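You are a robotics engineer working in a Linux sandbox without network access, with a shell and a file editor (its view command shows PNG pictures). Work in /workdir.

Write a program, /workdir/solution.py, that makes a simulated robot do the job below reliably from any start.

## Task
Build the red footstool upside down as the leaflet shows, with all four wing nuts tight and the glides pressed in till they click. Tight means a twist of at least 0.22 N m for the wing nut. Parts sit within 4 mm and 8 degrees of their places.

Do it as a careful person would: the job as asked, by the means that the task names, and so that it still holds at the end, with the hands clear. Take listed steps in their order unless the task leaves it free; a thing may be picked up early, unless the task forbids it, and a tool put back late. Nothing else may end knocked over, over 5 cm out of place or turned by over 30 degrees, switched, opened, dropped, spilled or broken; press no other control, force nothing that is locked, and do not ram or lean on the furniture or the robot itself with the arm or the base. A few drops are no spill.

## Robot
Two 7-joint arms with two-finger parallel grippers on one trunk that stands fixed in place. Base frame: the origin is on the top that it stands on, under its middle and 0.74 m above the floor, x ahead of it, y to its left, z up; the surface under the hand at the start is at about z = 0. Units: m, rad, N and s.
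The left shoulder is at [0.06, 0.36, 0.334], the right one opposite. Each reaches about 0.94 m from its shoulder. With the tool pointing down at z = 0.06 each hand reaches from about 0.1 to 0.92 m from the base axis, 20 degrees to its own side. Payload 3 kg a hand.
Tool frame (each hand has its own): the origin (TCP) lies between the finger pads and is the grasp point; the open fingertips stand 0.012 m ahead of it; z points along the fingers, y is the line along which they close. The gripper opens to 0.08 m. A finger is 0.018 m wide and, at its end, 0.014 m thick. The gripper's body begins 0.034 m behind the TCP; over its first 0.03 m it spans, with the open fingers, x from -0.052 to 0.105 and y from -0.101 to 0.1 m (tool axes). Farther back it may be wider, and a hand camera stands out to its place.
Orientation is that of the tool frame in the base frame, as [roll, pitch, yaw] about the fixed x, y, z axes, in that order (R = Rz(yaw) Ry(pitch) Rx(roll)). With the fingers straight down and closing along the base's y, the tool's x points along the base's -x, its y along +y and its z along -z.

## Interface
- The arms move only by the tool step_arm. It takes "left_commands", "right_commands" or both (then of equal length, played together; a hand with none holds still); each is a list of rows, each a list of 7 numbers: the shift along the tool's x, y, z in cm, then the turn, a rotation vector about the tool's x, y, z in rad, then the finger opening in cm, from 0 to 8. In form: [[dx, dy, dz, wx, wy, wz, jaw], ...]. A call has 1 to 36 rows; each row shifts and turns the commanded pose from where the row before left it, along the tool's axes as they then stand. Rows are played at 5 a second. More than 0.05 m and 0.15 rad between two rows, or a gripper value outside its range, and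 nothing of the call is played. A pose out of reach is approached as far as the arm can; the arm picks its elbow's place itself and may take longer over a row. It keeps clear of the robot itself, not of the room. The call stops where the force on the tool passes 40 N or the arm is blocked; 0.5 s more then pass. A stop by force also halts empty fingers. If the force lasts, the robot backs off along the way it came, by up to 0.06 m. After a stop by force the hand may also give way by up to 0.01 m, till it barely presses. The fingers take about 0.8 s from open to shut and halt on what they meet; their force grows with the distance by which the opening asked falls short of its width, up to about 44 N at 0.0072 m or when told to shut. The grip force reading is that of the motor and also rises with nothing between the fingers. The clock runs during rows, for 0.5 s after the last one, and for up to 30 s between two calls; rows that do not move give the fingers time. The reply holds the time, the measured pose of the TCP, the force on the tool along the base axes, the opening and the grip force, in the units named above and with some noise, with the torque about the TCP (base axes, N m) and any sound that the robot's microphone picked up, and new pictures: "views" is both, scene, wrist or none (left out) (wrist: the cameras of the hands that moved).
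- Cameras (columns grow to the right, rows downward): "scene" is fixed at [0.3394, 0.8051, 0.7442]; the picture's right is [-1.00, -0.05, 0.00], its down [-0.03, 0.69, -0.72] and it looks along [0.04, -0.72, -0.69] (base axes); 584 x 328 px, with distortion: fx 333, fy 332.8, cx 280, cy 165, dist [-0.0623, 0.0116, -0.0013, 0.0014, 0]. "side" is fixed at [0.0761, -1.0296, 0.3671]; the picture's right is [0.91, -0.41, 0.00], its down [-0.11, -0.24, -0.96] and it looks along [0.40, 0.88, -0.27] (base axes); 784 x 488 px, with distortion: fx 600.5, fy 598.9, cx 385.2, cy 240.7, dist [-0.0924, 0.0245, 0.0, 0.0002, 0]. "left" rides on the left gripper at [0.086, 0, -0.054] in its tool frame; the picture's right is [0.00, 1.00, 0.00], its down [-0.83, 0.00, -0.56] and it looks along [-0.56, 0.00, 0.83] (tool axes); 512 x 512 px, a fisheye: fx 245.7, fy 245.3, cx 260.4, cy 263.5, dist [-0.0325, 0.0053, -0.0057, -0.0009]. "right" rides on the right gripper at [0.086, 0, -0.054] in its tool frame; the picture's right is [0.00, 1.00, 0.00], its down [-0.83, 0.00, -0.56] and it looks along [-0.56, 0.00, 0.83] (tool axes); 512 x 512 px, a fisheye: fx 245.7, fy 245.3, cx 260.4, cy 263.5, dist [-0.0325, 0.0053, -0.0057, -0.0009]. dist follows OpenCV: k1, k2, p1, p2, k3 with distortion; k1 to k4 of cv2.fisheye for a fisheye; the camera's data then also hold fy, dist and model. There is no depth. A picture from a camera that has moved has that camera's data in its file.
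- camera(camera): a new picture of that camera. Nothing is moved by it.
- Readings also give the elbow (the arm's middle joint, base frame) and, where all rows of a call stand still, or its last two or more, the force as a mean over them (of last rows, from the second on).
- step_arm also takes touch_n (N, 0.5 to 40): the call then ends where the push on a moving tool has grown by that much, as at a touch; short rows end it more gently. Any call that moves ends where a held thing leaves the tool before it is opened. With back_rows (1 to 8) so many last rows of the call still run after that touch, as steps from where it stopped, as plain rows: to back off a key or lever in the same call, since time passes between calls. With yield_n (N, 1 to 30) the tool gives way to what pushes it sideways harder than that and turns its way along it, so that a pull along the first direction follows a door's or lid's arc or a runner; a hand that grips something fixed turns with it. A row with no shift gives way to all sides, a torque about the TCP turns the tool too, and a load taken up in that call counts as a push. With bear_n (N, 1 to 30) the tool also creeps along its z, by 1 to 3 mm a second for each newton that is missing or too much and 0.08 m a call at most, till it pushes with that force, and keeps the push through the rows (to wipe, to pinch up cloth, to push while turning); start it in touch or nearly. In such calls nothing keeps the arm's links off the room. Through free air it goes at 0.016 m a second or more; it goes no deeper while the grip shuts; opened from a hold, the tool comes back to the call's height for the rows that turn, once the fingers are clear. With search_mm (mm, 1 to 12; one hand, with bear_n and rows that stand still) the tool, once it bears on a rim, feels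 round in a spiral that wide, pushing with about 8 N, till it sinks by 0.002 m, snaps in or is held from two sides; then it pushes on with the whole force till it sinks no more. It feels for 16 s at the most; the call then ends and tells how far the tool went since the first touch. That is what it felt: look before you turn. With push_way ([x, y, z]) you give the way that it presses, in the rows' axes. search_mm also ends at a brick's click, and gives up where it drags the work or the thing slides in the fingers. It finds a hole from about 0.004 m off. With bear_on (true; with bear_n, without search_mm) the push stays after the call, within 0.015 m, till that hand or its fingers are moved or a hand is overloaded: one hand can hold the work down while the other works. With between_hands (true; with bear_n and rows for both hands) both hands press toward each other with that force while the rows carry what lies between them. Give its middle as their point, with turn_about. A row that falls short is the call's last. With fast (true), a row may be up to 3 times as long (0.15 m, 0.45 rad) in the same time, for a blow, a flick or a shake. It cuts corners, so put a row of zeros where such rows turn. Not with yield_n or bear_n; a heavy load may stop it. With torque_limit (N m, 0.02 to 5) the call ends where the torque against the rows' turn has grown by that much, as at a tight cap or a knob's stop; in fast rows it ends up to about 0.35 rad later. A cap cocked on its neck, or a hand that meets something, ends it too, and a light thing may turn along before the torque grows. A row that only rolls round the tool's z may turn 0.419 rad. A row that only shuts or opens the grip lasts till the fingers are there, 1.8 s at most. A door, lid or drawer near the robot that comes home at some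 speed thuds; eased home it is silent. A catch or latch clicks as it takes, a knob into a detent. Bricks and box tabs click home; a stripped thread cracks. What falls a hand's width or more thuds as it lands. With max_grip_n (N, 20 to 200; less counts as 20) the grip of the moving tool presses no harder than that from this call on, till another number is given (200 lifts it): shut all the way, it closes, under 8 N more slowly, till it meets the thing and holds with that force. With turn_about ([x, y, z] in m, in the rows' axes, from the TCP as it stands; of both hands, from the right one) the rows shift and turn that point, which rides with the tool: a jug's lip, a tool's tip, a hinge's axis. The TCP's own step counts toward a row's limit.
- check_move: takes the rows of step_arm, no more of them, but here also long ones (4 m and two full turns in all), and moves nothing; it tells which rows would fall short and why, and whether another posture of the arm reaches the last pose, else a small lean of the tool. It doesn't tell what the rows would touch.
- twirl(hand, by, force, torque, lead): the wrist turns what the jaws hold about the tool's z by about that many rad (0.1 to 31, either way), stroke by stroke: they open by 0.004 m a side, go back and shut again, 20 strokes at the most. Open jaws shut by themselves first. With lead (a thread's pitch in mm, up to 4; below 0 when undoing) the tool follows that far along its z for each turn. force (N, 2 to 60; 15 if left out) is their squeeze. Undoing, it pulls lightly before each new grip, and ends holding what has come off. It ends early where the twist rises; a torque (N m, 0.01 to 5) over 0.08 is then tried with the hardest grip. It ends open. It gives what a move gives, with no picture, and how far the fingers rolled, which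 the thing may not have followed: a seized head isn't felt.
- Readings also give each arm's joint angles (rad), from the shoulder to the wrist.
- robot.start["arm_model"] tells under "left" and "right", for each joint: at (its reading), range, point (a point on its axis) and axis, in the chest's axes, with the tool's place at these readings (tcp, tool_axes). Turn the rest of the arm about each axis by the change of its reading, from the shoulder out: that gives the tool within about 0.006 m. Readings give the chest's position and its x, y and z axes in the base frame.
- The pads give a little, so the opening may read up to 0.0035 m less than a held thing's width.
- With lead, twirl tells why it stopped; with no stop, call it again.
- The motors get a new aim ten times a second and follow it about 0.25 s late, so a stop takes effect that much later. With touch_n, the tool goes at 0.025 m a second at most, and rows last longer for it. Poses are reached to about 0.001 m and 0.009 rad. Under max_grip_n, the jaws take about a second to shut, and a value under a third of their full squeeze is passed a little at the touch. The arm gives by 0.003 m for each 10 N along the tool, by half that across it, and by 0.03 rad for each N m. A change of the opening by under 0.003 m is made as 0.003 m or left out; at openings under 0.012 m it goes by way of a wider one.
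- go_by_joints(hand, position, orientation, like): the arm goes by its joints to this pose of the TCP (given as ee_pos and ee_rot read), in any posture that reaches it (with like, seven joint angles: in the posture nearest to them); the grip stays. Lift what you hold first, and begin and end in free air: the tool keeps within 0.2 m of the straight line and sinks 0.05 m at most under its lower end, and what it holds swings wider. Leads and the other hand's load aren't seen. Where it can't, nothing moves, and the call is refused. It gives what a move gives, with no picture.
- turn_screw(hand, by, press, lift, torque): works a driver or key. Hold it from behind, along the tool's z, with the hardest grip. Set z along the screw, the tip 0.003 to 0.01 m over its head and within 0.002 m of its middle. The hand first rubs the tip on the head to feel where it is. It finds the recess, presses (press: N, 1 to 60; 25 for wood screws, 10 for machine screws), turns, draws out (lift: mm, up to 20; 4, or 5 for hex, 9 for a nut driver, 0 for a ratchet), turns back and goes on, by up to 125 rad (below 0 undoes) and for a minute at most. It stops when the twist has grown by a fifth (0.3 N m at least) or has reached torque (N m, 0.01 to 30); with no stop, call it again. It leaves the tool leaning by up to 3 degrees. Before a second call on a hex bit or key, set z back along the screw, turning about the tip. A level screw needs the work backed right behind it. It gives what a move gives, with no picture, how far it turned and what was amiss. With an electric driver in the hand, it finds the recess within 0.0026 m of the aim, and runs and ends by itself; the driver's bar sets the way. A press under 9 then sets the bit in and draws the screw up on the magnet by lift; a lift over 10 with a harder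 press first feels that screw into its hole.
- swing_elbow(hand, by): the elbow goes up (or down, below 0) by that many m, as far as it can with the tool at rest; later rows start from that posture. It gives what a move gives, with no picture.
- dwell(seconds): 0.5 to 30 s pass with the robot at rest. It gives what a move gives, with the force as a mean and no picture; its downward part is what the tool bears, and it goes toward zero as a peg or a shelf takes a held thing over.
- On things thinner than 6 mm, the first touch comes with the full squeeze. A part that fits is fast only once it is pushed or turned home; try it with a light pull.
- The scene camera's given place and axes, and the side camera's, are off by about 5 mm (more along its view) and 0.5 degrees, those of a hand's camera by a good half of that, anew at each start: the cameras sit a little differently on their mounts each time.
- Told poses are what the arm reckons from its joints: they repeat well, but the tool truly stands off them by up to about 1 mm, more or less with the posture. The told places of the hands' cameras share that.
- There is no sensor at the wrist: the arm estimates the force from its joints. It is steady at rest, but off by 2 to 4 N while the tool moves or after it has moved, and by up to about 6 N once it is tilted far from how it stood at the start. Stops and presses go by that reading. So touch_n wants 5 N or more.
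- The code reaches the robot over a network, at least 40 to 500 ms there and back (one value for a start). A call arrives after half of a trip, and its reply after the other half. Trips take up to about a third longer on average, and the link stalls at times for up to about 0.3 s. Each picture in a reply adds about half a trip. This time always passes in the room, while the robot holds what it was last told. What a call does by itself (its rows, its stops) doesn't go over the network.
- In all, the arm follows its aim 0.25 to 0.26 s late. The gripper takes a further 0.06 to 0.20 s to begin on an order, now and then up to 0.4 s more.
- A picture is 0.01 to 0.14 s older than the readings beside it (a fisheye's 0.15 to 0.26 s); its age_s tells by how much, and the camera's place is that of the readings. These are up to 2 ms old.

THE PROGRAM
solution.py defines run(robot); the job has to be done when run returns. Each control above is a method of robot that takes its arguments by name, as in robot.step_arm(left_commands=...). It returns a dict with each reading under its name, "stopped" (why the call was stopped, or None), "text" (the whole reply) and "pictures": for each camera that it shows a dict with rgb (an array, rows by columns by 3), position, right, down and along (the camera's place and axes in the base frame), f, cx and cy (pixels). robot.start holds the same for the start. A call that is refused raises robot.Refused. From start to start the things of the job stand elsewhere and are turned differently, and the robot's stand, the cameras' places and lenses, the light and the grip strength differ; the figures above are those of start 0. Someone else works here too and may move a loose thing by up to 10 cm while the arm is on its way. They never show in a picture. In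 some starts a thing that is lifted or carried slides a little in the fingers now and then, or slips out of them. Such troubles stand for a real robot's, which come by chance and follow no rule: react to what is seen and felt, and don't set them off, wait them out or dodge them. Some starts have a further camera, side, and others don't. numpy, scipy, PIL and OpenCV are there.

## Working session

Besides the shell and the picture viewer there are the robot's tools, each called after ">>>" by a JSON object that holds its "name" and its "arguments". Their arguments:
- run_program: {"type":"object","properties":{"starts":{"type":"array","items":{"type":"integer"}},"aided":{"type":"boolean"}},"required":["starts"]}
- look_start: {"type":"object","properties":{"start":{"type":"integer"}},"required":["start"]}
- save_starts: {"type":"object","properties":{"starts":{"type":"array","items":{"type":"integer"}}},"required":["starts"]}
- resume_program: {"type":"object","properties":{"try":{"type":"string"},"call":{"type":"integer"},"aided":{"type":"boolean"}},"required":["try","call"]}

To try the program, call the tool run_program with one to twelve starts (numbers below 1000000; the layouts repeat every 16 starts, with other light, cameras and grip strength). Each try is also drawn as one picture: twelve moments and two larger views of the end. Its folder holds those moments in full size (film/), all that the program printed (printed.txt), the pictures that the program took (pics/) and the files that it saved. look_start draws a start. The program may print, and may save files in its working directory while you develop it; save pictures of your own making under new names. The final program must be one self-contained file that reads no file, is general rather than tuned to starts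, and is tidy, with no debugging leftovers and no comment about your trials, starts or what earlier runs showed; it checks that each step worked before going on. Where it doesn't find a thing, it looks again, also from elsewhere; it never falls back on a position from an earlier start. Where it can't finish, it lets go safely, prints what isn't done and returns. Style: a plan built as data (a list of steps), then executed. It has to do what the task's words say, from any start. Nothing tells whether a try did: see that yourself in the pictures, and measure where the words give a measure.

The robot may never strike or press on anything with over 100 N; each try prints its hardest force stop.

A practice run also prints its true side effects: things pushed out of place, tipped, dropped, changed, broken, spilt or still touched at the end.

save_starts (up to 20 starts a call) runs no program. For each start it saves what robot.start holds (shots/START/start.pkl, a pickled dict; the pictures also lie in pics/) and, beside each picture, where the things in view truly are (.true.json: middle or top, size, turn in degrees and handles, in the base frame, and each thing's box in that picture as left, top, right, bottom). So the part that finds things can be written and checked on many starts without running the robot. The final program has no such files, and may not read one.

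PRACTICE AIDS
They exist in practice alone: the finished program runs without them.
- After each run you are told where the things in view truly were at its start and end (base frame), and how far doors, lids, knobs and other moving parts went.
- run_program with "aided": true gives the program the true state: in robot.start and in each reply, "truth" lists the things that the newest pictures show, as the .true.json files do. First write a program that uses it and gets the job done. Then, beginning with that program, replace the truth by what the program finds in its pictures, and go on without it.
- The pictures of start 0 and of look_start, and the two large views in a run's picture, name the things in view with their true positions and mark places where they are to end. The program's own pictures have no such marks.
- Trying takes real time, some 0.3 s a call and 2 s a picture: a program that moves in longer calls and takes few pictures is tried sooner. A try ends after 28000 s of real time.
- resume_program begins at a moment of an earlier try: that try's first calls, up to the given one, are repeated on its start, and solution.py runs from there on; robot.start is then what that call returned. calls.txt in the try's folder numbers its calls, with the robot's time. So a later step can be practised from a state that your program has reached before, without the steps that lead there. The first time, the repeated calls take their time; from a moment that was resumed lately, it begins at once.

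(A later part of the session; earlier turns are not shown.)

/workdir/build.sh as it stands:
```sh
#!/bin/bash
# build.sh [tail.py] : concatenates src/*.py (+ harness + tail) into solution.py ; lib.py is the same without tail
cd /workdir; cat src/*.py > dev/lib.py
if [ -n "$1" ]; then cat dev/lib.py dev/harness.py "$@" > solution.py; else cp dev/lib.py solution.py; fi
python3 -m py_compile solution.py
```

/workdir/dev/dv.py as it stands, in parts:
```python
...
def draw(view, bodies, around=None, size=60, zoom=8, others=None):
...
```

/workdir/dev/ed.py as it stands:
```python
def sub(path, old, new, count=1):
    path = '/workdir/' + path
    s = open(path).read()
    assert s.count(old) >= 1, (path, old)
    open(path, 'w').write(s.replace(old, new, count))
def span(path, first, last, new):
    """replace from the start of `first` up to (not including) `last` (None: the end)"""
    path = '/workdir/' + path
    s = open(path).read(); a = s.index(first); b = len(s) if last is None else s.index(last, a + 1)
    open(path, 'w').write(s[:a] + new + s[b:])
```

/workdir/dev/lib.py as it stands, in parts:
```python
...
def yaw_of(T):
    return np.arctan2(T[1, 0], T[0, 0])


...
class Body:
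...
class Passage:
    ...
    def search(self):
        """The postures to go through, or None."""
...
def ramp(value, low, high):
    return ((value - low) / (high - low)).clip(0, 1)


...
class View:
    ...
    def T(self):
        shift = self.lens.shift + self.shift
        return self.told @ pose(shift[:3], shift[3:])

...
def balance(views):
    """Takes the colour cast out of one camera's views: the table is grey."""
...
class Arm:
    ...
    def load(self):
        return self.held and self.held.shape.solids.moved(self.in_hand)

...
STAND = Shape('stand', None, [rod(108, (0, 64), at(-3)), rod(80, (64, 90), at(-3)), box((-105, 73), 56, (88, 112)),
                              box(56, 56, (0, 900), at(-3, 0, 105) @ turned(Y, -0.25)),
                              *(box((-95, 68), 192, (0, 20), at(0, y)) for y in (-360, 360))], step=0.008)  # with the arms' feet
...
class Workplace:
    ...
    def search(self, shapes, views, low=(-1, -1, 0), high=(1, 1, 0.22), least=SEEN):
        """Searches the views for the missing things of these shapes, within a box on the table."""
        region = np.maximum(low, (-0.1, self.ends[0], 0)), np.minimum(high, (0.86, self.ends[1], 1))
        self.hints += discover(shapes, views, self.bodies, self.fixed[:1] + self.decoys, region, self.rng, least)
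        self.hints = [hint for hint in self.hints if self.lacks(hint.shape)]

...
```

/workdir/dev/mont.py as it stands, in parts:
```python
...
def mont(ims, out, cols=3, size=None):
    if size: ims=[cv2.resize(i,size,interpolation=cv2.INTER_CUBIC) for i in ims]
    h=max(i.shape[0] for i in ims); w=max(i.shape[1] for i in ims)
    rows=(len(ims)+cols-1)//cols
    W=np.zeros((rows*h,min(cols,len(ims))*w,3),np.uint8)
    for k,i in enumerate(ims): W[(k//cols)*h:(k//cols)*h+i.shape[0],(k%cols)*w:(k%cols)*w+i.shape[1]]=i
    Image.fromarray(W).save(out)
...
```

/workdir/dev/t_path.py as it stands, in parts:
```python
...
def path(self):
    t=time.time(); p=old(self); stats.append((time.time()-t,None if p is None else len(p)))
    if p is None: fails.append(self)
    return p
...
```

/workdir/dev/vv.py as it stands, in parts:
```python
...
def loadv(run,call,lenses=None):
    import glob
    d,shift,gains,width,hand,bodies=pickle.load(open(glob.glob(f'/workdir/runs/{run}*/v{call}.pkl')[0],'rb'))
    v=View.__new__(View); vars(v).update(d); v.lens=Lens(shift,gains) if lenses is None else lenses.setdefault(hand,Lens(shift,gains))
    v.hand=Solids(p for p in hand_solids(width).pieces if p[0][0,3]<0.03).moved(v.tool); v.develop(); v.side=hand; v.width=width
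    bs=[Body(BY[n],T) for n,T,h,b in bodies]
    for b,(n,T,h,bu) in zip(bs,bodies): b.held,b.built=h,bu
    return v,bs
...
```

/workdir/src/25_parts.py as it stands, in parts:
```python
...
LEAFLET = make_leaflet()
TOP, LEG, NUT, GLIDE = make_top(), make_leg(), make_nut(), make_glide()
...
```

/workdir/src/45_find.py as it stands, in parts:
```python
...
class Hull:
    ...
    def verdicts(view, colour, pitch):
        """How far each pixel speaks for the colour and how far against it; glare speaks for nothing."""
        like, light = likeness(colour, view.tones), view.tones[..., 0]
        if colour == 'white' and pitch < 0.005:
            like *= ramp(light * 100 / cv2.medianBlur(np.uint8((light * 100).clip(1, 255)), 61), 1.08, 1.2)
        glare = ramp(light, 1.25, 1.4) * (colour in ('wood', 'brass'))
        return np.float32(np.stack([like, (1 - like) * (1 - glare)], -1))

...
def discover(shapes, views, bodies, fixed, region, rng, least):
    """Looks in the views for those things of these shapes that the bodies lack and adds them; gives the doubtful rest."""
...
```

View /workdir/pics/tmp.png

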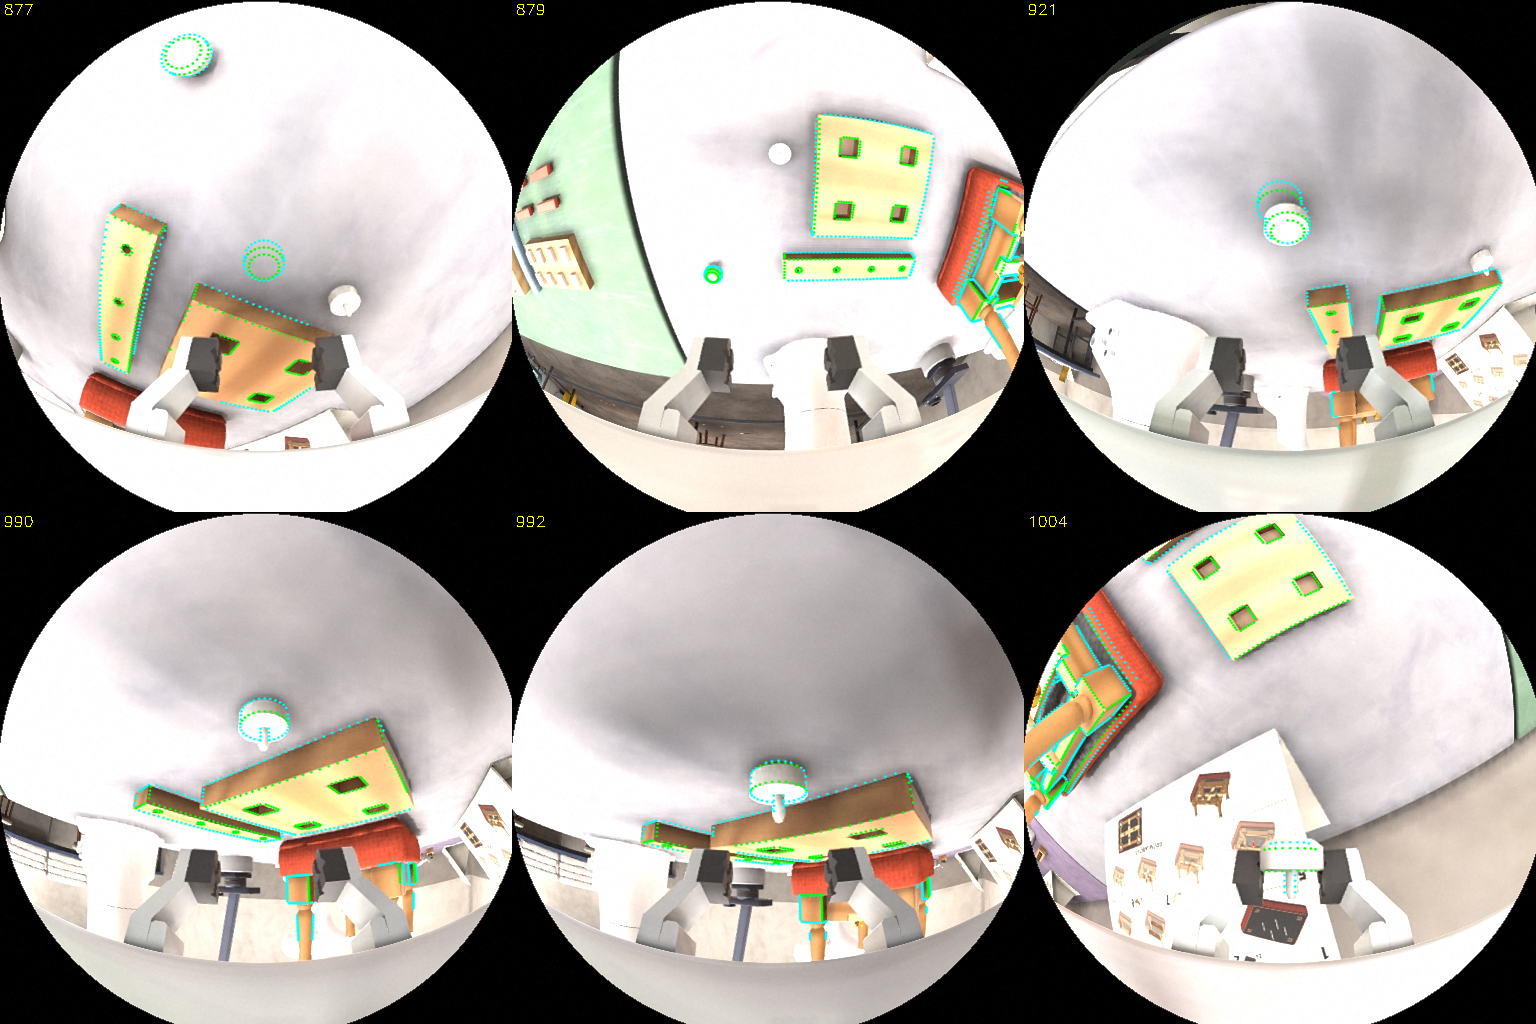

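```bash
cd /workdir/dev; grep -n "LEAFLET" ../src/*.py | cut -c1-210; python3 - <<'EOF'
from vv import *
import glob,re,os
for d in sorted(glob.glob('/workdir/runs/0[34]*')):
    vs=sorted(int(re.search(r'v(\d+)',os.path.basename(f))[1]) for f in glob.glob(d+'/v*.pkl'))
    if len(vs)<14: continue
    dd=pickle.load(open(f'{d}/v{vs[min(len(vs)-1,25)]}.pkl','rb'))
    L=[T for n,T,h,b in dd[5] if n=='leaflet']; top=[T for n,T,h,b in dd[5] if n=='top']
    n=int(d.split('start')[1])
    print(os.path.basename(d)[:3],n,'L',n%16,[(int(T[0,3]*1000),int(T[1,3]*1000),round(np.degrees(yaw_of(T)))) for T in L],end=' | ')
EOF
```

```text
../src/25_parts.py:108:LEAFLET = make_leaflet()
../src/45_find.py:109:    if shape is LEAFLET:
../src/45_find.py:128:STOCK = {TOP: 1, LEAFLET: 1, PLATE: 1, LEG: 4, LONG_RAIL: 2, BAR: 1, LONG_CLEAT: 1, SHORT_CLEAT: 1, NOTCHED_RAIL: 2, NUT: 4, GLIDE: 4}
../src/45_find.py:280:        large = TOP in kinds or LEAFLET in kinds
../src/70_shop.py:216:        self.search([LEAFLET], views, (0.4, -1, 0), least=0.3)
../src/70_shop.py:218:        calibrate([b for b in self.bodies if on_table(b) and b.shape is not LEAFLET], views, self.things, (2.5, 2, 1.5, 1.3))
030 14 L 14 [(586, 27, -3)] | 031 14 L 14 [(586, 26, -3)] | 031 5 L 5 [(617, 76, -2)] | 032 16 L 0 [(591, -21, -1)] | 032 18 L 2 [(594, 26, -3)] | 032 23 L 7 [(589, 85, 4)] | 032 30 L 14 [(584, 27, -2)] | 034 32 L 0 [(593, -21, -2)] | 034 34 L 2 [(594, 27, -3)] | 034 36 L 4 [(592, -254, 0)] | 034 37 L 5 [(614, 77, -2)] | 034 39 L 7 [(590, 86, 5)] | 034 41 L 9 [(611, -177, -3)] | 034 45 L 13 [(586, -171, 5)] | 035 58 L 10 [(595, -216, -2)] | 035 63 L 15 [(567, -114, 1)] | 036 49 L 1 [(603, -8, 6)] | 036 51 L 3 [(607, 32, 5)] | 036 54 L 6 [(623, 50, 2)] | 036 56 L 8 [(619, 28, 3)] | 036 60 L 12 [(569, 94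, 3)] | 036 79 L 15 [(568, -114, 1)] | 037 67 L 3 [(607, 31, 5)] | 037 70 L 6 [(624, 50, 2)] | 037 72 L 8 [(620, 27, 3)] | 037 74 L 10 [(598, -215, -2)] | 037 76 L 12 [(570, 94, 3)] | 037 95 L 15 [(566, -116, 1)] | 038 105 L 9 [(612, -176, -2)] | 038 107 L 11 [(591, 115, -5)] | 038 108 L 12 [(569, 94, 3)] | 038 109 L 13 [(585, -172, 5)] | 038 97 L 1 [(602, -7, 6)] | 038 99 L 3 [(606, 32, 5)] | 039 100 L 4 [(594, -254, -1)] | 039 104 L 8 [(620, 29, 3)] | 039 111 L 15 [(568, -115, 1)] | 039 115 L 3 [(606, 32, 5)] | 039 122 L 10 [(597, -216, -2)] | 039 124 L 12 [(570, 91, 3)] | 040 111 L 15 [(568, -115, 1)] | 041 111 L 15 [(568, -115, 1)] | 042 111 L 15 [(568, -115, 1)] | 043 133 L 5 [(616, 77, -2)] | 043 134 L 6 [(623, 49, 2)] | 043 135 L 7 [(591, 85, 5)] | 043 136 L 8 [(618, 28, 3)] | 043 140 L 12 [(570, 93, 3)] | 043 143 L 15 [(566, -116, 2)] | 044 144 L 0 [(592, -21, -1)] | 044 145 L 1 [(602, -7, 6)] | 044 146 L 2 [(595, 27, -3)] | 044 156 L 12 [(569, 95, 3)] | 044 158 L 14 [] | 044 159 L 15 [(566, -115, 1)] | 
```

```bash
cd /workdir; sed -n 1,94p src/40_view.py
```

```text
# ---------------------------------------------------------------- pictures

TONES = np.array([(1 / 3, 1 / 3, 1 / 3), (1, 0, -1), (1, -1, 0)], np.float32)  # brightness, warmth, redness
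RIM = 250  # px; the fisheye's picture ends here


def ramp(value, low, high):
    return ((value - low) / (high - low)).clip(0, 1)


def likeness(colour, tones):
    """How far tones, with the table's brightness as 1, look like a colour."""
    light, warm, red = np.moveaxis(tones, -1, 0)
    warm, red = warm / (light + 0.1), red / (light + 0.1)
    if colour == 'wood':
        return ramp(warm, 0.12, 0.26) * ramp(red - 0.7 * warm, 0.04, -0.02)
    if colour == 'brass':
        return ramp(warm, 0.15, 0.35) * ramp(red - 0.41 * warm, 0.04, 0.0)
    if colour == 'red':
        return ramp(red, 0.15, 0.35) * ramp(red - 0.7 * warm, -0.02, 0.03)
    if colour == 'white':
        return ramp(light, 1.0, 1.3) * ramp(np.abs(warm), 0.3, 0.18)
    if colour == 'pale':
        return ramp(np.abs(warm), 0.4, 0.25)
    return ramp(np.abs(warm) + np.abs(red), 0.16, 0.08) * ramp(light, 0.3, 0.5)  # grey


@dataclass
class Lens:
    """How a hand's camera truly sits, against where it is told to be, and its colour cast."""
    shift: np.ndarray = field(default_factory=lambda: np.zeros(6))
    gains: np.ndarray = field(default_factory=lambda: np.ones(3, np.float32))


class View:
    """One picture of a hand's camera, with what of the robot stands in the way."""

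    def __init__(self, picture, lens, tool, opening, balls, load=None):
        self.rgb, self.lens, self.tool, self.balls = picture['rgb'], lens, tool, balls
        self.told = pose(picture['position'])
        left, _, right = np.linalg.svd(np.array([picture['right'], picture['down'], picture['along']]).T)
        self.told[:3, :3] = left @ right
        self.focus, self.centre = np.array([picture['f'], picture['fy']]), np.array([picture['cx'], picture['cy']])
        self.bend = np.append(picture['dist'][::-1], 1)
        self.hand = Solids([p for p in hand_solids(opening).pieces if p[0][0, 3] < 0.03] + (load.pieces if load else [])).moved(tool)
        self.shift = np.zeros(6)
        self.develop()

    def develop(self):
        tones = (self.rgb * self.lens.gains) @ TONES.T
        light, warm, _ = tones[40:330:4, 60:450:4].reshape(-1, 3).T
        grey = np.abs(warm) < 0.12 * light
        self.tones = tones / max(60, np.percentile(light[grey], 70) if grey.any() else 0)

    @property
    def T(self):
        shift = self.lens.shift + self.shift
        return self.told @ pose(shift[:3], shift[3:])

    def project(self, points):
        c = apply(inv(self.T), points)
        off = np.maximum(norm(c[..., :2]), 1e-9)
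        angle = np.arctan2(off, c[..., 2]).clip(max=1.3)
        return self.centre + self.focus * c[..., :2] * (angle * np.polyval(self.bend, angle ** 2) / off)[..., None]

    def rays(self, pixels):
        flat = (pixels - self.centre) / self.focus
        angle = off = np.maximum(norm(flat), 1e-9)
        for _ in range(6):
            angle = (off / np.polyval(self.bend, angle ** 2)).clip(max=1.3)
        return np.concatenate([flat * (np.sin(angle) / off)[..., None], np.cos(angle)[..., None]], -1) @ self.T[:3, :3].T

    def read(self, pixels, image=None):
        image, flat = self.tones if image is None else image, np.float32(pixels).reshape(-1, 2)
        rows = np.resize(flat, (len(flat) // 1024 + 1, 1024, 2))
        values = cv2.remap(image, rows, None, cv2.INTER_LINEAR, borderMode=cv2.BORDER_REPLICATE)
        return values.reshape(-1, *image.shape[2:])[:len(flat)].reshape(pixels.shape[:-1] + image.shape[2:])

    def depths(self, bodies):
        """How far the view reaches before it meets the robot or these bodies, for each square of 4 pixels."""
        eye, size = self.T[:3, 3], self.rgb.shape[0] // 4
        way = self.rays(np.mgrid[:size, :size][::-1].reshape(2, -1).T * 4 + 1.5)
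        to = self.balls[:, :3] - eye
        along = way @ to.T
        hit = (norm(to) ** 2 - along ** 2 < self.balls[:, 3] ** 2) & (along > -self.balls[:, 3])
        depth = np.where(hit, along - self.balls[:, 3], 9).min(1)
        depth[self.hand.hides(eye + 0.25 * way, eye, 0.001)] = 0
        for body in bodies:
            cloud = apply(body.T, body.shape.cloud)
            column, row = (self.project(cloud) // 4).astype(int).clip(0, size - 1).T
            np.minimum.at(depth, row * size + column, norm(cloud - eye))
        depth[norm(np.mgrid[:size, :size].reshape(2, -1).T * 4 + 2 - 2.0 * size) > RIM] = 0
```

```bash
cd /workdir/dev; ls ../runs/044_start158/v*.pkl | sed 's/.*\/v//;s/.pkl//' | sort -n | head -12 | tr '\n' ' '; sed -n 88,108p ../src/25_parts.py; python3 - <<'EOF'
from vv import *
import glob,re,os
d='/workdir/runs/044_start158'
vs=sorted(int(re.search(r'v(\d+)',os.path.basename(f))[1]) for f in glob.glob(d+'/v*.pkl'))[:10]
ims=[]
for c in vs:
    v,bs=loadv('044_start158',c); ims.append(cv2.resize(draw(v,[],zoom=1),(320,320)))
mont(ims,'/workdir/pics/tmp.png',5)
EOF
```

```text
6 8 10 12 14 19 21 23 25 27 29 31         for s in (-1, 1):
            edges += carried(outline(wing, s * WING / 2, s * Z, step=3, least=1, closed=False), half @ upright)
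        pieces += [box(16, WING, 9.5, half @ at(10.5, 0, 12.5) @ turned(Y, -55 * DEG))]
    return Shape('wing nut', 'brass', pieces, edges, turning((0, HUB_LOW), (HUB_TOP, HUB_HIGH), step=3), step=0.002)


def make_glide():
    edges = chamfered(CAP, STEM_TOP, (-90, 0), 'pale', 28) + chamfered(CAP, CAP_TOP, (0, 48), 'pale', 28) \
        + chamfered(SOLE, GLIDE_TOP, (48, 90), 'any', 20)
    pieces = [rod(STEM, (0, STEM_TOP)), rod(CAP, (STEM_TOP, CAP_TOP)), rod(SOLE, (STEM_TOP, GLIDE_TOP))]
    girths = turning((2, STEM), (STEM_TOP, STEM), step=2.5, colour='any') + turning((STEM_TOP, CAP), (CAP_TOP, CAP), step=2.5, colour='pale')
    return Shape('glide', 'white', pieces, edges, girths, step=0.002)


def make_leaflet():
    slope = turned(Y, -60 * DEG)
    pieces = [box((0, 305), 420, (-3, 0), slope), box((0, 268), 420, (0, 3), at(195) @ turned(Y, -99 * DEG))]
    return Shape('leaflet', 'white', pieces, carried(outline(rectangle(305, 420, 152.5), 0, step=12), slope), step=0.008)


LEAFLET = make_leaflet()
```

View /workdir/pics/tmp.png

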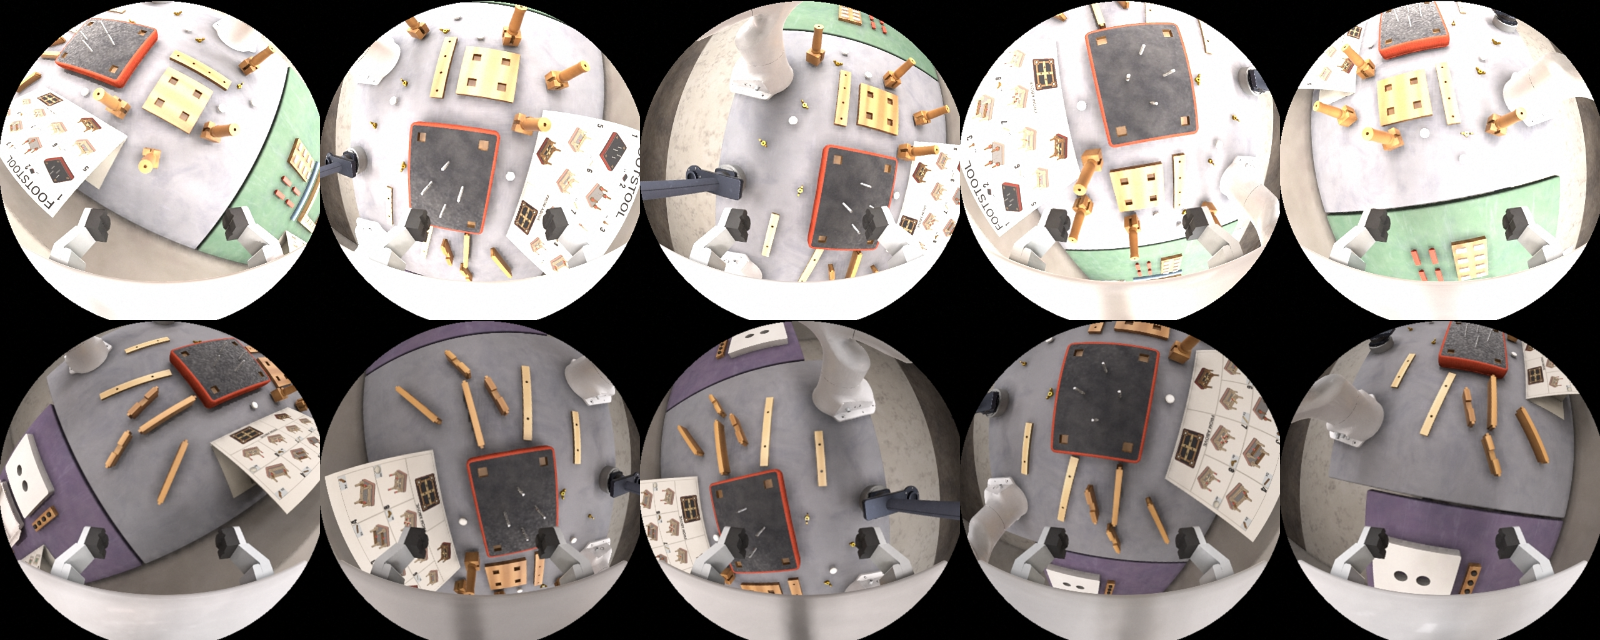

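```bash
cd /workdir/dev; cat > t_leaf.py <<'EOF'
from vv import *
import glob,re,os
def sviews(run,gain=None):
    d=glob.glob(f'/workdir/runs/{run}*')[0]
    cs=sorted(int(re.search(r'v(\d+)',os.path.basename(f))[1]) for f in glob.glob(d+'/v*.pkl'))
    L={}; v,bs=loadv(run,cs[12],L); loadv(run,cs[-1],L)
    views=[loadv(run,c,L)[0] for c in cs[:10]]
    for hand in L:
        mine=[v for v in views if v.side==hand]
        if gain:
            lev=np.median([np.median(v.rgb[40:330,60:450].mean(-1)) for v in mine])
            for v in mine: v.rgb=np.uint8((v.rgb*max(1,gain/lev)).clip(0,255))
        balance(mine)
    return views,bs
if __name__=='__main__':
  for run in sys.argv[1:]:
    for gain in (None,250,290):
        views,bs=sviews(run,gain); found=[b for b in bs if b.shape is TOP]; t=time.time()
        rest=discover([LEAFLET],views,found,[Body(STAND,np.eye(4))],((0.4,-0.72,0),(0.86,0.72,0.22)),np.random.default_rng(0),0.3)
        f=lambda b:f'{b.score:.2f}@({b.T[0,3]*1e3:.0f},{b.T[1,3]*1e3:.0f},{np.degrees(yaw_of(b.T)):.0f})'
        print(run,gain,[f(b) for b in found[1:]],[f(b) for b in rest],'was',[f(b) for b in bs if b.shape is LEAFLET],f'{time.time()-t:.1f}s',flush=True)
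EOF
cd ..; cat > /tmp/e.py <<'EOF'
from ed import *
sub('src/45_find.py', """        glare = ramp(light, 1.25, 1.4) * (colour in ('wood', 'brass'))
""", """        glare = ramp(view.rgb.min(-1), 235.0, 248.0) if colour == 'white' else ramp(light, 1.25, 1.4) * (colour != 'red')
""")
EOF
cd dev; PYTHONPATH=.:$PYTHONPATH python3 /tmp/e.py; cd ..; grep -n "colour" src/25_parts.py | grep Shape | cut -c1-100; grep -no "Shape('[a-z ]*', '[a-z]*'" src/25_parts.py; ./build.sh; cd dev; export OMP_NUM_THREADS=1; python3 t_leaf.py 044_start158 044_start144 > /tmp/o1 & python3 t_leaf.py 044_start159 044_start156 > /tmp/o2; wait; cat /tmp/o1 /tmp/o2
```

```text
36:Shape('top', 'red'
52:Shape('leg', 'wood'
91:Shape('wing nut', 'brass'
99:Shape('glide', 'white'
105:Shape('leaflet', 'white'
044_start158 None ['0.46@(587,27,-3)'] [] was [] 1.5s
044_start158 250 [] [] was [] 1.7s
044_start158 290 [] [] was [] 2.3s
044_start144 None ['0.69@(593,-20,-1)'] [] was ['0.00@(592,-21,-1)'] 1.3s
044_start144 250 [] [] was ['0.00@(592,-21,-1)'] 1.5s
044_start144 290 [] [] was ['0.00@(592,-21,-1)'] 2.2s
044_start159 None ['0.59@(566,-116,1)'] [] was ['0.00@(566,-115,1)'] 1.6s
044_start159 250 [] [] was ['0.00@(566,-115,1)'] 1.8s
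044_start159 290 [] [] was ['0.00@(566,-115,1)'] 2.4s
044_start156 None ['0.65@(570,96,3)'] [] was ['0.00@(570,95,3)'] 1.1s
044_start156 250 [] [] was ['0.00@(570,95,3)'] 1.4s
044_start156 290 [] [] was ['0.00@(570,95,3)'] 1.7s
```

```bash
cd /workdir/dev; python3 - <<'EOF'
from vv import *
import glob,re,os
out=[]
for d in sorted(glob.glob('/workdir/runs/0[234]*')):
    cs=sorted(int(re.search(r'v(\d+)',os.path.basename(f))[1]) for f in glob.glob(d+'/v*.pkl'))
    if len(cs)<12: continue
    lv=[]
    for k in (cs[:5],cs[5:10]):
        l=[]
        for c in k:
            rgb=pickle.load(open(f'{d}/v{c}.pkl','rb'))[0]['rgb'][40:330:4,60:450:4].reshape(-1,3).astype(float)
            li=rgb.mean(1); g=np.abs(rgb[:,0]-rgb[:,2])<0.2*li
            l.append(np.percentile(li[g],70) if g.any() else 0)
        lv.append(int(np.median(l)))
    out.append((int(d.split('start')[1]),*lv))
out=sorted(set(out),key=lambda o:-max(o[1:])); print(out)
EOF
```

```text
[(158, 253, 140), (56, 123, 167), (74, 138, 166), (104, 163, 136), (156, 159, 134), (14, 143, 158), (122, 157, 126), (159, 157, 145), (146, 151, 156), (32, 138, 155), (14, 150, 155), (124, 144, 154), (134, 153, 119), (34, 153, 153), (79, 152, 152), (14, 152, 150), (99, 130, 152), (140, 150, 139), (23, 148, 141), (97, 143, 148), (144, 148, 135), (145, 127, 148), (30, 147, 141), (111, 147, 138), (51, 129, 145), (36, 145, 119), (16, 145, 130), (41, 145, 129), (76, 128, 144), (111, 144, 143), (108, 144, 140), (54, 144, 131), (136, 140, 143), (111, 141, 143), (111, 142, 135), (135, 142, 128), (115, 142, 136), (67, 138, 142), (95, 136, 142), (14, 141, 127), (100, 141, 129), (14, 128, 141), (109, 138, 140), (45, 140, 134), (18, 131, 139), (63, 137, 139), (58, 132, 138), (14, 138, 135), (49, 137, 130), (70, 137, 127), (107, 136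, 137), (133, 135, 131), (105, 134, 132), (39, 128, 117), (143, 128, 127), (60, 127, 125), (5, 125, 126), (72, 118, 121), (37, 110, 118)]
```

```bash
cd /workdir; grep -nE "^(!!|-- (loosen|rake|aside|review|choose)|== saved)|found glide" runs/044_start156/log.txt | awk -F: '$1>0' | sed -E 's/ moved.*//' | cut -c1-170 | grep -n "" | sed -n '1,200p' | cut -d: -f2- | awk '/s9_3|s9_2/{f=1} f' | head -60; grep -E "found glide" runs/044_start156/log.txt | head -5 | cut -c1-100
```

```text
1530:== saved s9_2 at call 978, cpu 490 t2240 mem 842
1646:== saved s9_3 at call 1056, cpu 500 t2398 mem 842
1715:== saved s9_4 at call 1104, cpu 505 t2505 mem 842
1716:-- review [489.82 315.89  30.7 ]
1726:-- review [257.1  571.83  30.51]
1738:-- review [140. 280.   0.]
1748:-- choose glide: l0.7 x0 z24 p-0 w24 d4 from [493. 318.   0.] to [390. -31. 222.] (0.4s)
1781:== saved s10_1 at call 1146, cpu 516 t2585 mem 842
1782:-- review [210.25 257.09  11.8 ]
1799:-- review [212.94 260.19  11.8 ]
1811:  found glide score 0.52 at [215.86 276.49  11.8 ] yaw 75.8 tilt 90.0
1813:-- choose glide: r0.9 x0 z24 p-0 w24 d4 from [ 67. 155.  -0.] to [227. 182. 222.] (1.0s)
1852:== saved s10_2 at call 1191, cpu 532 t2668 mem 842
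1853:-- choose glide: l1.9 x0 z25 p-10 w24 d4 from [250. 584.   0.] to [241. -37. 222.] (0.9s)
1871:!! TROUBLE the glide slipped out of the fingers < travel follow_path <genexpr> swing check_hold
1872:-- review [338.1 532.3 124.7]
1881:  found glide score 0.65 at [330.83 543.96  -0.01] yaw -103.3 tilt 0.0
1883:-- choose glide: l1.0 x0 z24 p-0 w24 d4 from [331. 544.  -0.] to [241. -37. 222.] (0.8s)
1917:== saved s10_3 at call 1232, cpu 537 t2740 mem 842
1918:-- choose glide: None (0.6s)
1919:-- loosen glide [212.35 266.17  11.8 ]
1920:-- aside glide: None (0.3s)
1921:!! TROUBLE the glide cannot be set aside < set_in <lambda> _loosen loosen put_aside
1922:!! TROUBLE the glide cannot be raked out < set_in <lambda> _loosen loosen rake
1923:!! TROUBLE the glide is out of reach < action set_in <lambda> _loosen loosen
1924:-- review [140. 550.   0.]
1933:-- review [560. 550.   0.]
1941:-- review [360. 280.   0.]
1952:-- review [140. 280.   0.]
1964:-- review [560. 280.   0.]
1973:-- review [528.1 280.3 240.2]
1982:-- choose glide: None (0.6s)
1983:-- loosen glide [212.35 266.17  11.8 ]
1984:-- aside glide: None (0.3s)
1985:!! TROUBLE the glide cannot be set aside < set_in <lambda> _loosen loosen put_aside
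1986:!! TROUBLE the glide cannot be raked out < set_in <lambda> _loosen loosen rake
1987:!! TROUBLE the glide is out of reach < action set_in <lambda> _loosen loosen
1988:-- review [360.   0.   0.]
1998:-- review [  74.79 -272.43   10.9 ]
2009:-- review [140.   0.   0.]
2021:-- review [560.   0.   0.]
2032:-- review [ 360. -280.    0.]
2040:-- review [ 328.4 -280.1  239.8]
2049:-- choose glide: None (0.8s)
2050:-- loosen glide [212.35 266.17  11.8 ]
2051:-- aside glide: None (0.3s)
2052:!! TROUBLE the glide cannot be set aside < set_in <lambda> _loosen loosen put_aside
2053:!! TROUBLE the glide cannot be raked out < set_in <lambda> _loosen loosen rake
2054:!! TROUBLE the glide is out of reach < action set_in <lambda> _loosen loosen
2055:-- review [ 560. -280.    0.]
2063:-- review [ 360. -550.    0.]
2074:-- review [ 140. -550.    0.]
2082:-- review [ 560. -550.    0.]
2092:-- review [360. 550.   0.]
2106:-- review [376.6 522.6 240.3]
2116:-- choose glide: None (0.9s)
2117:-- loosen glide [212.35 266.17  11.8 ]
2118:-- aside glide: None (0.3s)
2119:!! TROUBLE the glide cannot be set aside < set_in <lambda> _loosen loosen put_aside
2120:!! TROUBLE the glide cannot be raked out < set_in <lambda> _loosen loosen rake
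  found glide score 0.70 at [492.3  318.86   0.01] yaw -86.5 tilt 0.0 moved [0. 0. 0.] [0. 0. 0.]
  found glide score 0.68 at [178.1  269.74   0.01] yaw 11.0 tilt 0.0 moved [0. 0. 0.] [0. 0. 0.]
  found glide score 0.64 at [ 65.17 154.03  -0.  ] yaw 18.4 tilt 0.0 moved [0. 0. 0.] [0. 0. 0.]
  found glide score 0.63 at [249.74 585.05   0.  ] yaw 56.1 tilt 0.0 moved [0. 0. 0.] [0. 0. 0.]
  found glide score 0.52 at [215.86 276.49  11.8 ] yaw 75.8 tilt 90.0 moved [0. 0. 0.] [0. 0. 0.]
```

View /workdir/runs/044_start156/film.png

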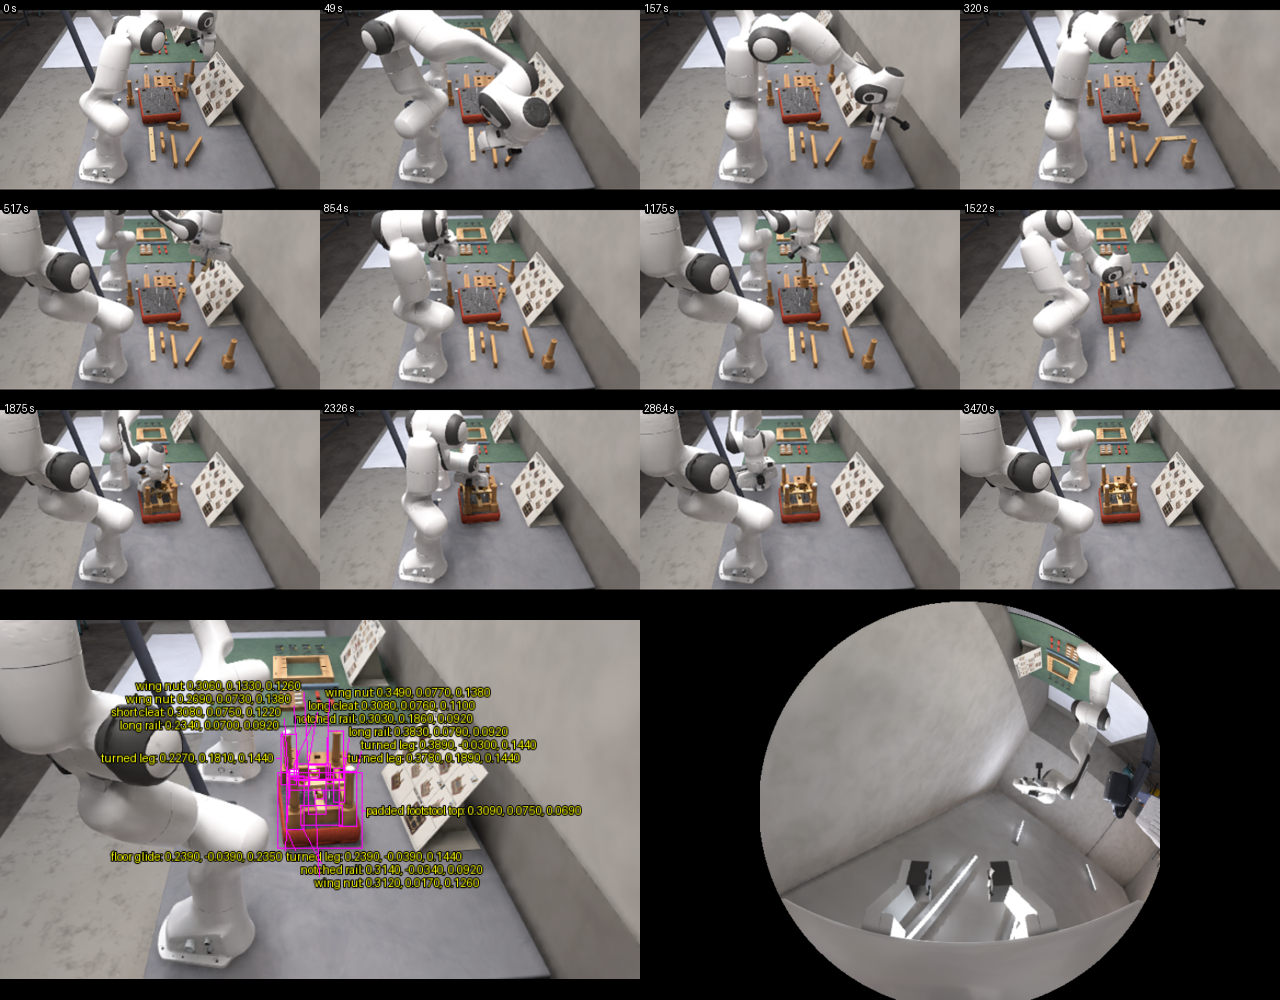

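```bash
cd /workdir; grep -nE "^(!!|-- (loosen|rake|aside|review|choose)|== saved)|found |refit glide" runs/044_start156/log.txt | sed -E 's/ moved.*//; s/ < .*//; s/ +/ /g' | cut -c1-150 | awk '/== saved s0/{f=1} /== saved s2_1/{f=0} f' | head -120
```

```text
83:== saved s0_1 at call 33, cpu 34 t92 mem 336
84:-- loosen leg [437.9 163.96 20.63]
85:-- aside leg: None (0.2s)
86:!! TROUBLE the leg cannot be set aside
87:-- aside leg: r0.5 x0 z152 p-0 w24 from [489. 184. -0.] SPOT tilt0 to [ 600. -390. 0.] (0.2s)
113:-- loosen leg [437.9 163.96 20.63]
114:-- aside leg: None (0.2s)
115:!! TROUBLE the leg cannot be set aside
116:-- rake long rail: None (6.3s)
117:-- rake long cleat: None (16.4s)
118:-- rake short cleat: None (0.5s)
119:-- rake short cleat: l17.8 x65 z14 p-10 w24 from [ 11. -220. -0.] SPOT tilt0 to [560. 550. 0.] (4.5s)
123:!! TROUBLE the left arm finds no free path
124:-- review [ 61.4 357. 1064. ]
133: refit glide score 0.80 at [179.12 270.42 0.01] yaw 11.0 tilt 0.0
136:-- loosen leg [437.9 163.96 20.63]
137:-- aside leg: None (0.2s)
138:!! TROUBLE the leg cannot be set aside
139:-- rake long rail: None (4.0s)
140:-- rake long cleat: None (11.3s)
141:-- rake short cleat: None (0.3s)
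142:-- rake short cleat: r19.5 x65 z16 p30 w24 d3 from [ 11. -220. -0.] SPOT tilt0 to [ 600. -210. 0.] (3.3s)
161:!! TROUBLE the right arm finds no free path
164:-- review [ -38. -175.5 80.9]
174:-- loosen short cleat [112.7 -86.72 261.67]
175:-- aside short cleat: r9.6 x68 z17 p49 w24 held SPOT tilt49 to [ 596. -210. 64.] (0.5s)
186:!! TROUBLE the short cleat is not where it was
187:-- review [ 562.7 -211. 191.6]
198: found short cleat score 0.79 at [ 570.07 -209.01 0.01] yaw -178.7 tilt 0.0
200:-- loosen leg [437.9 163.96 20.63]
201:-- aside leg: None (0.2s)
202:!! TROUBLE the leg cannot be set aside
203:-- rake long rail: None (4.2s)
204:-- rake long cleat: None (8.9s)
205:-- rake short cleat: l24.6 x0 z14 p-10 w24 d4 from [ 570. -209. 0.] SPOT tilt90 to [403. 237. 83.] (1.4s) [29.9 -2.47 0. ] result [470.74 245.27 2
219:!! TROUBLE the short cleat slipped out of the fingers
220:-- review [ 568.6 -210.6 79.8]
230: found short cleat score 0.84 at [ 570.72 -209.7 -0. ] yaw 1.2 tilt 0.0
232:-- loosen leg [437.9 163.96 20.63]
233:-- aside leg: None (0.2s)
234:!! TROUBLE the leg cannot be set aside
235:-- rake long rail: None (6.1s)
236:-- rake long cleat: None (13.6s)
237:-- rake short cleat: r13.9 x-12 z16 p-30 w24 d4 from [ 571. -210. -0.] SPOT tilt90 to [416. 248. 83.] (3.8s) [49.83 -4.12 0. ] result [491.49 239.
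254:#127 go_by_joints REFUSED it found no way there; nothing
256:#129 go_by_joints REFUSED it found no way there; nothing
257:#130 go_by_joints REFUSED it found no way there; nothing
269:-- aside short cleat: r2.4 x-13 z16 p-30 w24 held SPOT tilt0 to [ 600. -210. 0.] (0.4s)
283:-- review [453.16 159.3 20.63]
294: refit glide score 0.62 at [492.61 318.73 0.01] yaw -86.5 tilt 0.0
296:-- loosen wing nut [180.09 389.48 10.89]
297:-- aside wing nut: None (0.6s)
298:!! TROUBLE the wing nut cannot be set aside
299:-- rake long rail: None (1.8s)
300:-- rake long cleat: None (6.9s)
301:-- rake short cleat: l12.4 x0 z14 p-10 w24 d4 from [ 600. -210. 0.] SPOT tilt90 to [169. 355. 83.] (5.4s) [ 19.73 143.65 0. ] result [199.14 528.1
328:-- aside short cleat: l0.2 x-1 z15 p-10 w24 held SPOT tilt0 to [560. 550. 0.] (0.2s)
339:-- review [199.14 528.18 10.89]
348: refit glide score 0.64 at [250.22 584.7 0.01] yaw 56.1 tilt 0.0
350: found wing nut score 0.74 at [196.62 515.73 -0. ] yaw 31.6 tilt 0.0
352:-- loosen glide [179.12 270.42 10.91]
353:-- aside glide: None (0.9s)
354:!! TROUBLE the glide cannot be set aside
355:-- rake long rail: r13.7 x0 z30 p-20 w16 d4 from [ 456. -306. 0.] SPOT tilt90 to [153. 293. 94.] (4.9s) [ 2.98 -29.85 0. ] result [181.6 245.55 0.
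356:-- rake long cleat: None (11.5s)
357:-- rake short cleat: l14.4 x-20 z15 p-20 w24 d4 from [560. 550. 0.] SPOT tilt90 to [170. 298. 83.] (2.7s) [ 2.98 -29.85 0. ] result [181.6 245.55 
378:!! TROUBLE the long rail did not sit in the fingers as it should
379:-- review [ 455.8 -305.9 102. ]
392:-- loosen glide [179.12 270.42 10.91]
393:-- aside glide: None (1.3s)
394:!! TROUBLE the glide cannot be set aside
395:-- rake long rail: r13.9 x-15 z30 p20 w16 d4 from [ 456. -305. 0.] SPOT tilt90 to [153. 293. 94.] (5.2s) [ 2.98 -29.85 0. ] result [181.6 245.55 0
396:-- rake long cleat: None (11.4s)
397:-- rake short cleat: l14.7 x-20 z15 p-20 w24 d4 from [560. 550. 0.] SPOT tilt90 to [170. 298. 83.] (2.1s) [ 2.98 -29.85 0. ] result [181.6 245.55 
412:#229 go_by_joints REFUSED it found no way there; nothing
423:-- aside long rail: r1.1 x-15 z31 p21 w17 held SPOT tilt0 to [ 540. -250. 0.] (0.8s)
435:-- review [181.6 245.55 10.91]
444: refit glide score 0.47 at [181.01 258.47 11.8 ] yaw 83.4 tilt 90.0
445: refit glide score 0.58 at [ 65.66 154.69 -0.01] yaw 18.4 tilt 0.0
448:-- loosen glide [177.9 248.02 11.8 ]
449:-- aside glide: None (0.5s)
450:!! TROUBLE the glide cannot be set aside
451:-- rake long rail: None (3.2s)
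452:-- rake long cleat: None (10.0s)
453:-- rake short cleat: l24.4 x-65 z15 p-20 w24 d4 from [560. 550. 0.] SPOT tilt90 to [164. 223. 83.] (2.4s) [ 8.55 28.75 0. ] result [188.14 282.43 
476:-- aside short cleat: l1.3 x-66 z18 p-33 w24 held SPOT tilt0 to [560. 550. 0.] (0.3s)
488:-- review [177.9 248.02 11.8 ]
501: refit glide score 0.47 at [181.17 258.1 11.8 ] yaw 79.9 tilt 90.0
502: refit glide score 0.62 at [ 66.01 154.78 -0.01] yaw 18.4 tilt 0.0
505:-- loosen glide [178.1 247.64 11.8 ]
506:-- aside glide: None (0.5s)
507:!! TROUBLE the glide cannot be set aside
508:-- rake long rail: None (2.6s)
509:-- rake long cleat: None (8.0s)
510:-- rake short cleat: l24.6 x-26 z18 p-30 w24 d4 from [561. 548. 0.] SPOT tilt90 to [165. 223. 83.] (3.0s) [ 8.45 28.78 0. ] result [188.22 282.09 
538:-- aside short cleat: l0.9 x-25 z17 p-31 w24 held SPOT tilt0 to [560. 550. 0.] (0.3s)
550:-- review [185.15 271.63 11.8 ]
563: refit glide score 0.46 at [189.85 283.49 11.8 ] yaw 85.5 tilt 90.0
564: refit glide score 0.60 at [ 66.4 155.16 -0.02] yaw 18.4 tilt 0.0
567:-- loosen glide [186.75 273.04 11.8 ]
568:-- aside glide: None (0.6s)
569:!! TROUBLE the glide cannot be set aside
570:-- rake long rail: None (1.4s)
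571:-- rake long cleat: None (3.7s)
572:-- rake short cleat: l24.5 x-65 z14 p10 w24 d4 from [561. 550. 0.] SPOT tilt90 to [156. 266. 83.] (1.1s) [29.17 7. 0. ] result [214.16 289.33 11.8
599:-- aside short cleat: l0.7 x-66 z15 p10 w24 held SPOT tilt0 to [560. 550. 0.] (0.2s)
610:-- review [211.06 278.88 11.8 ]
623: refit glide score 0.33 at [217.45 284.69 11.8 ] yaw 79.6 tilt 90.0
624: refit glide score 0.61 at [ 66.17 154.98 -0.02] yaw 18.4 tilt 0.0
628:== saved s1_1 at call 371, cpu 377 t1028 mem 841
629:-- choose leg: l7.8 x-0 z47 p85 w44 d3 from [493. 240. 26.] SPOT tilt0 to [460. 550. 0.] (2.9s)
658:-- choose leg: l0.3 x0 z152 p-0 w24 from [571. 366. 0.] to [394. -28. 54.] (0.4s)
687:-- choose leg: l0.2 x-0 z159 p-1 w24 held to [392. -29. 55.] (0.2s)
```

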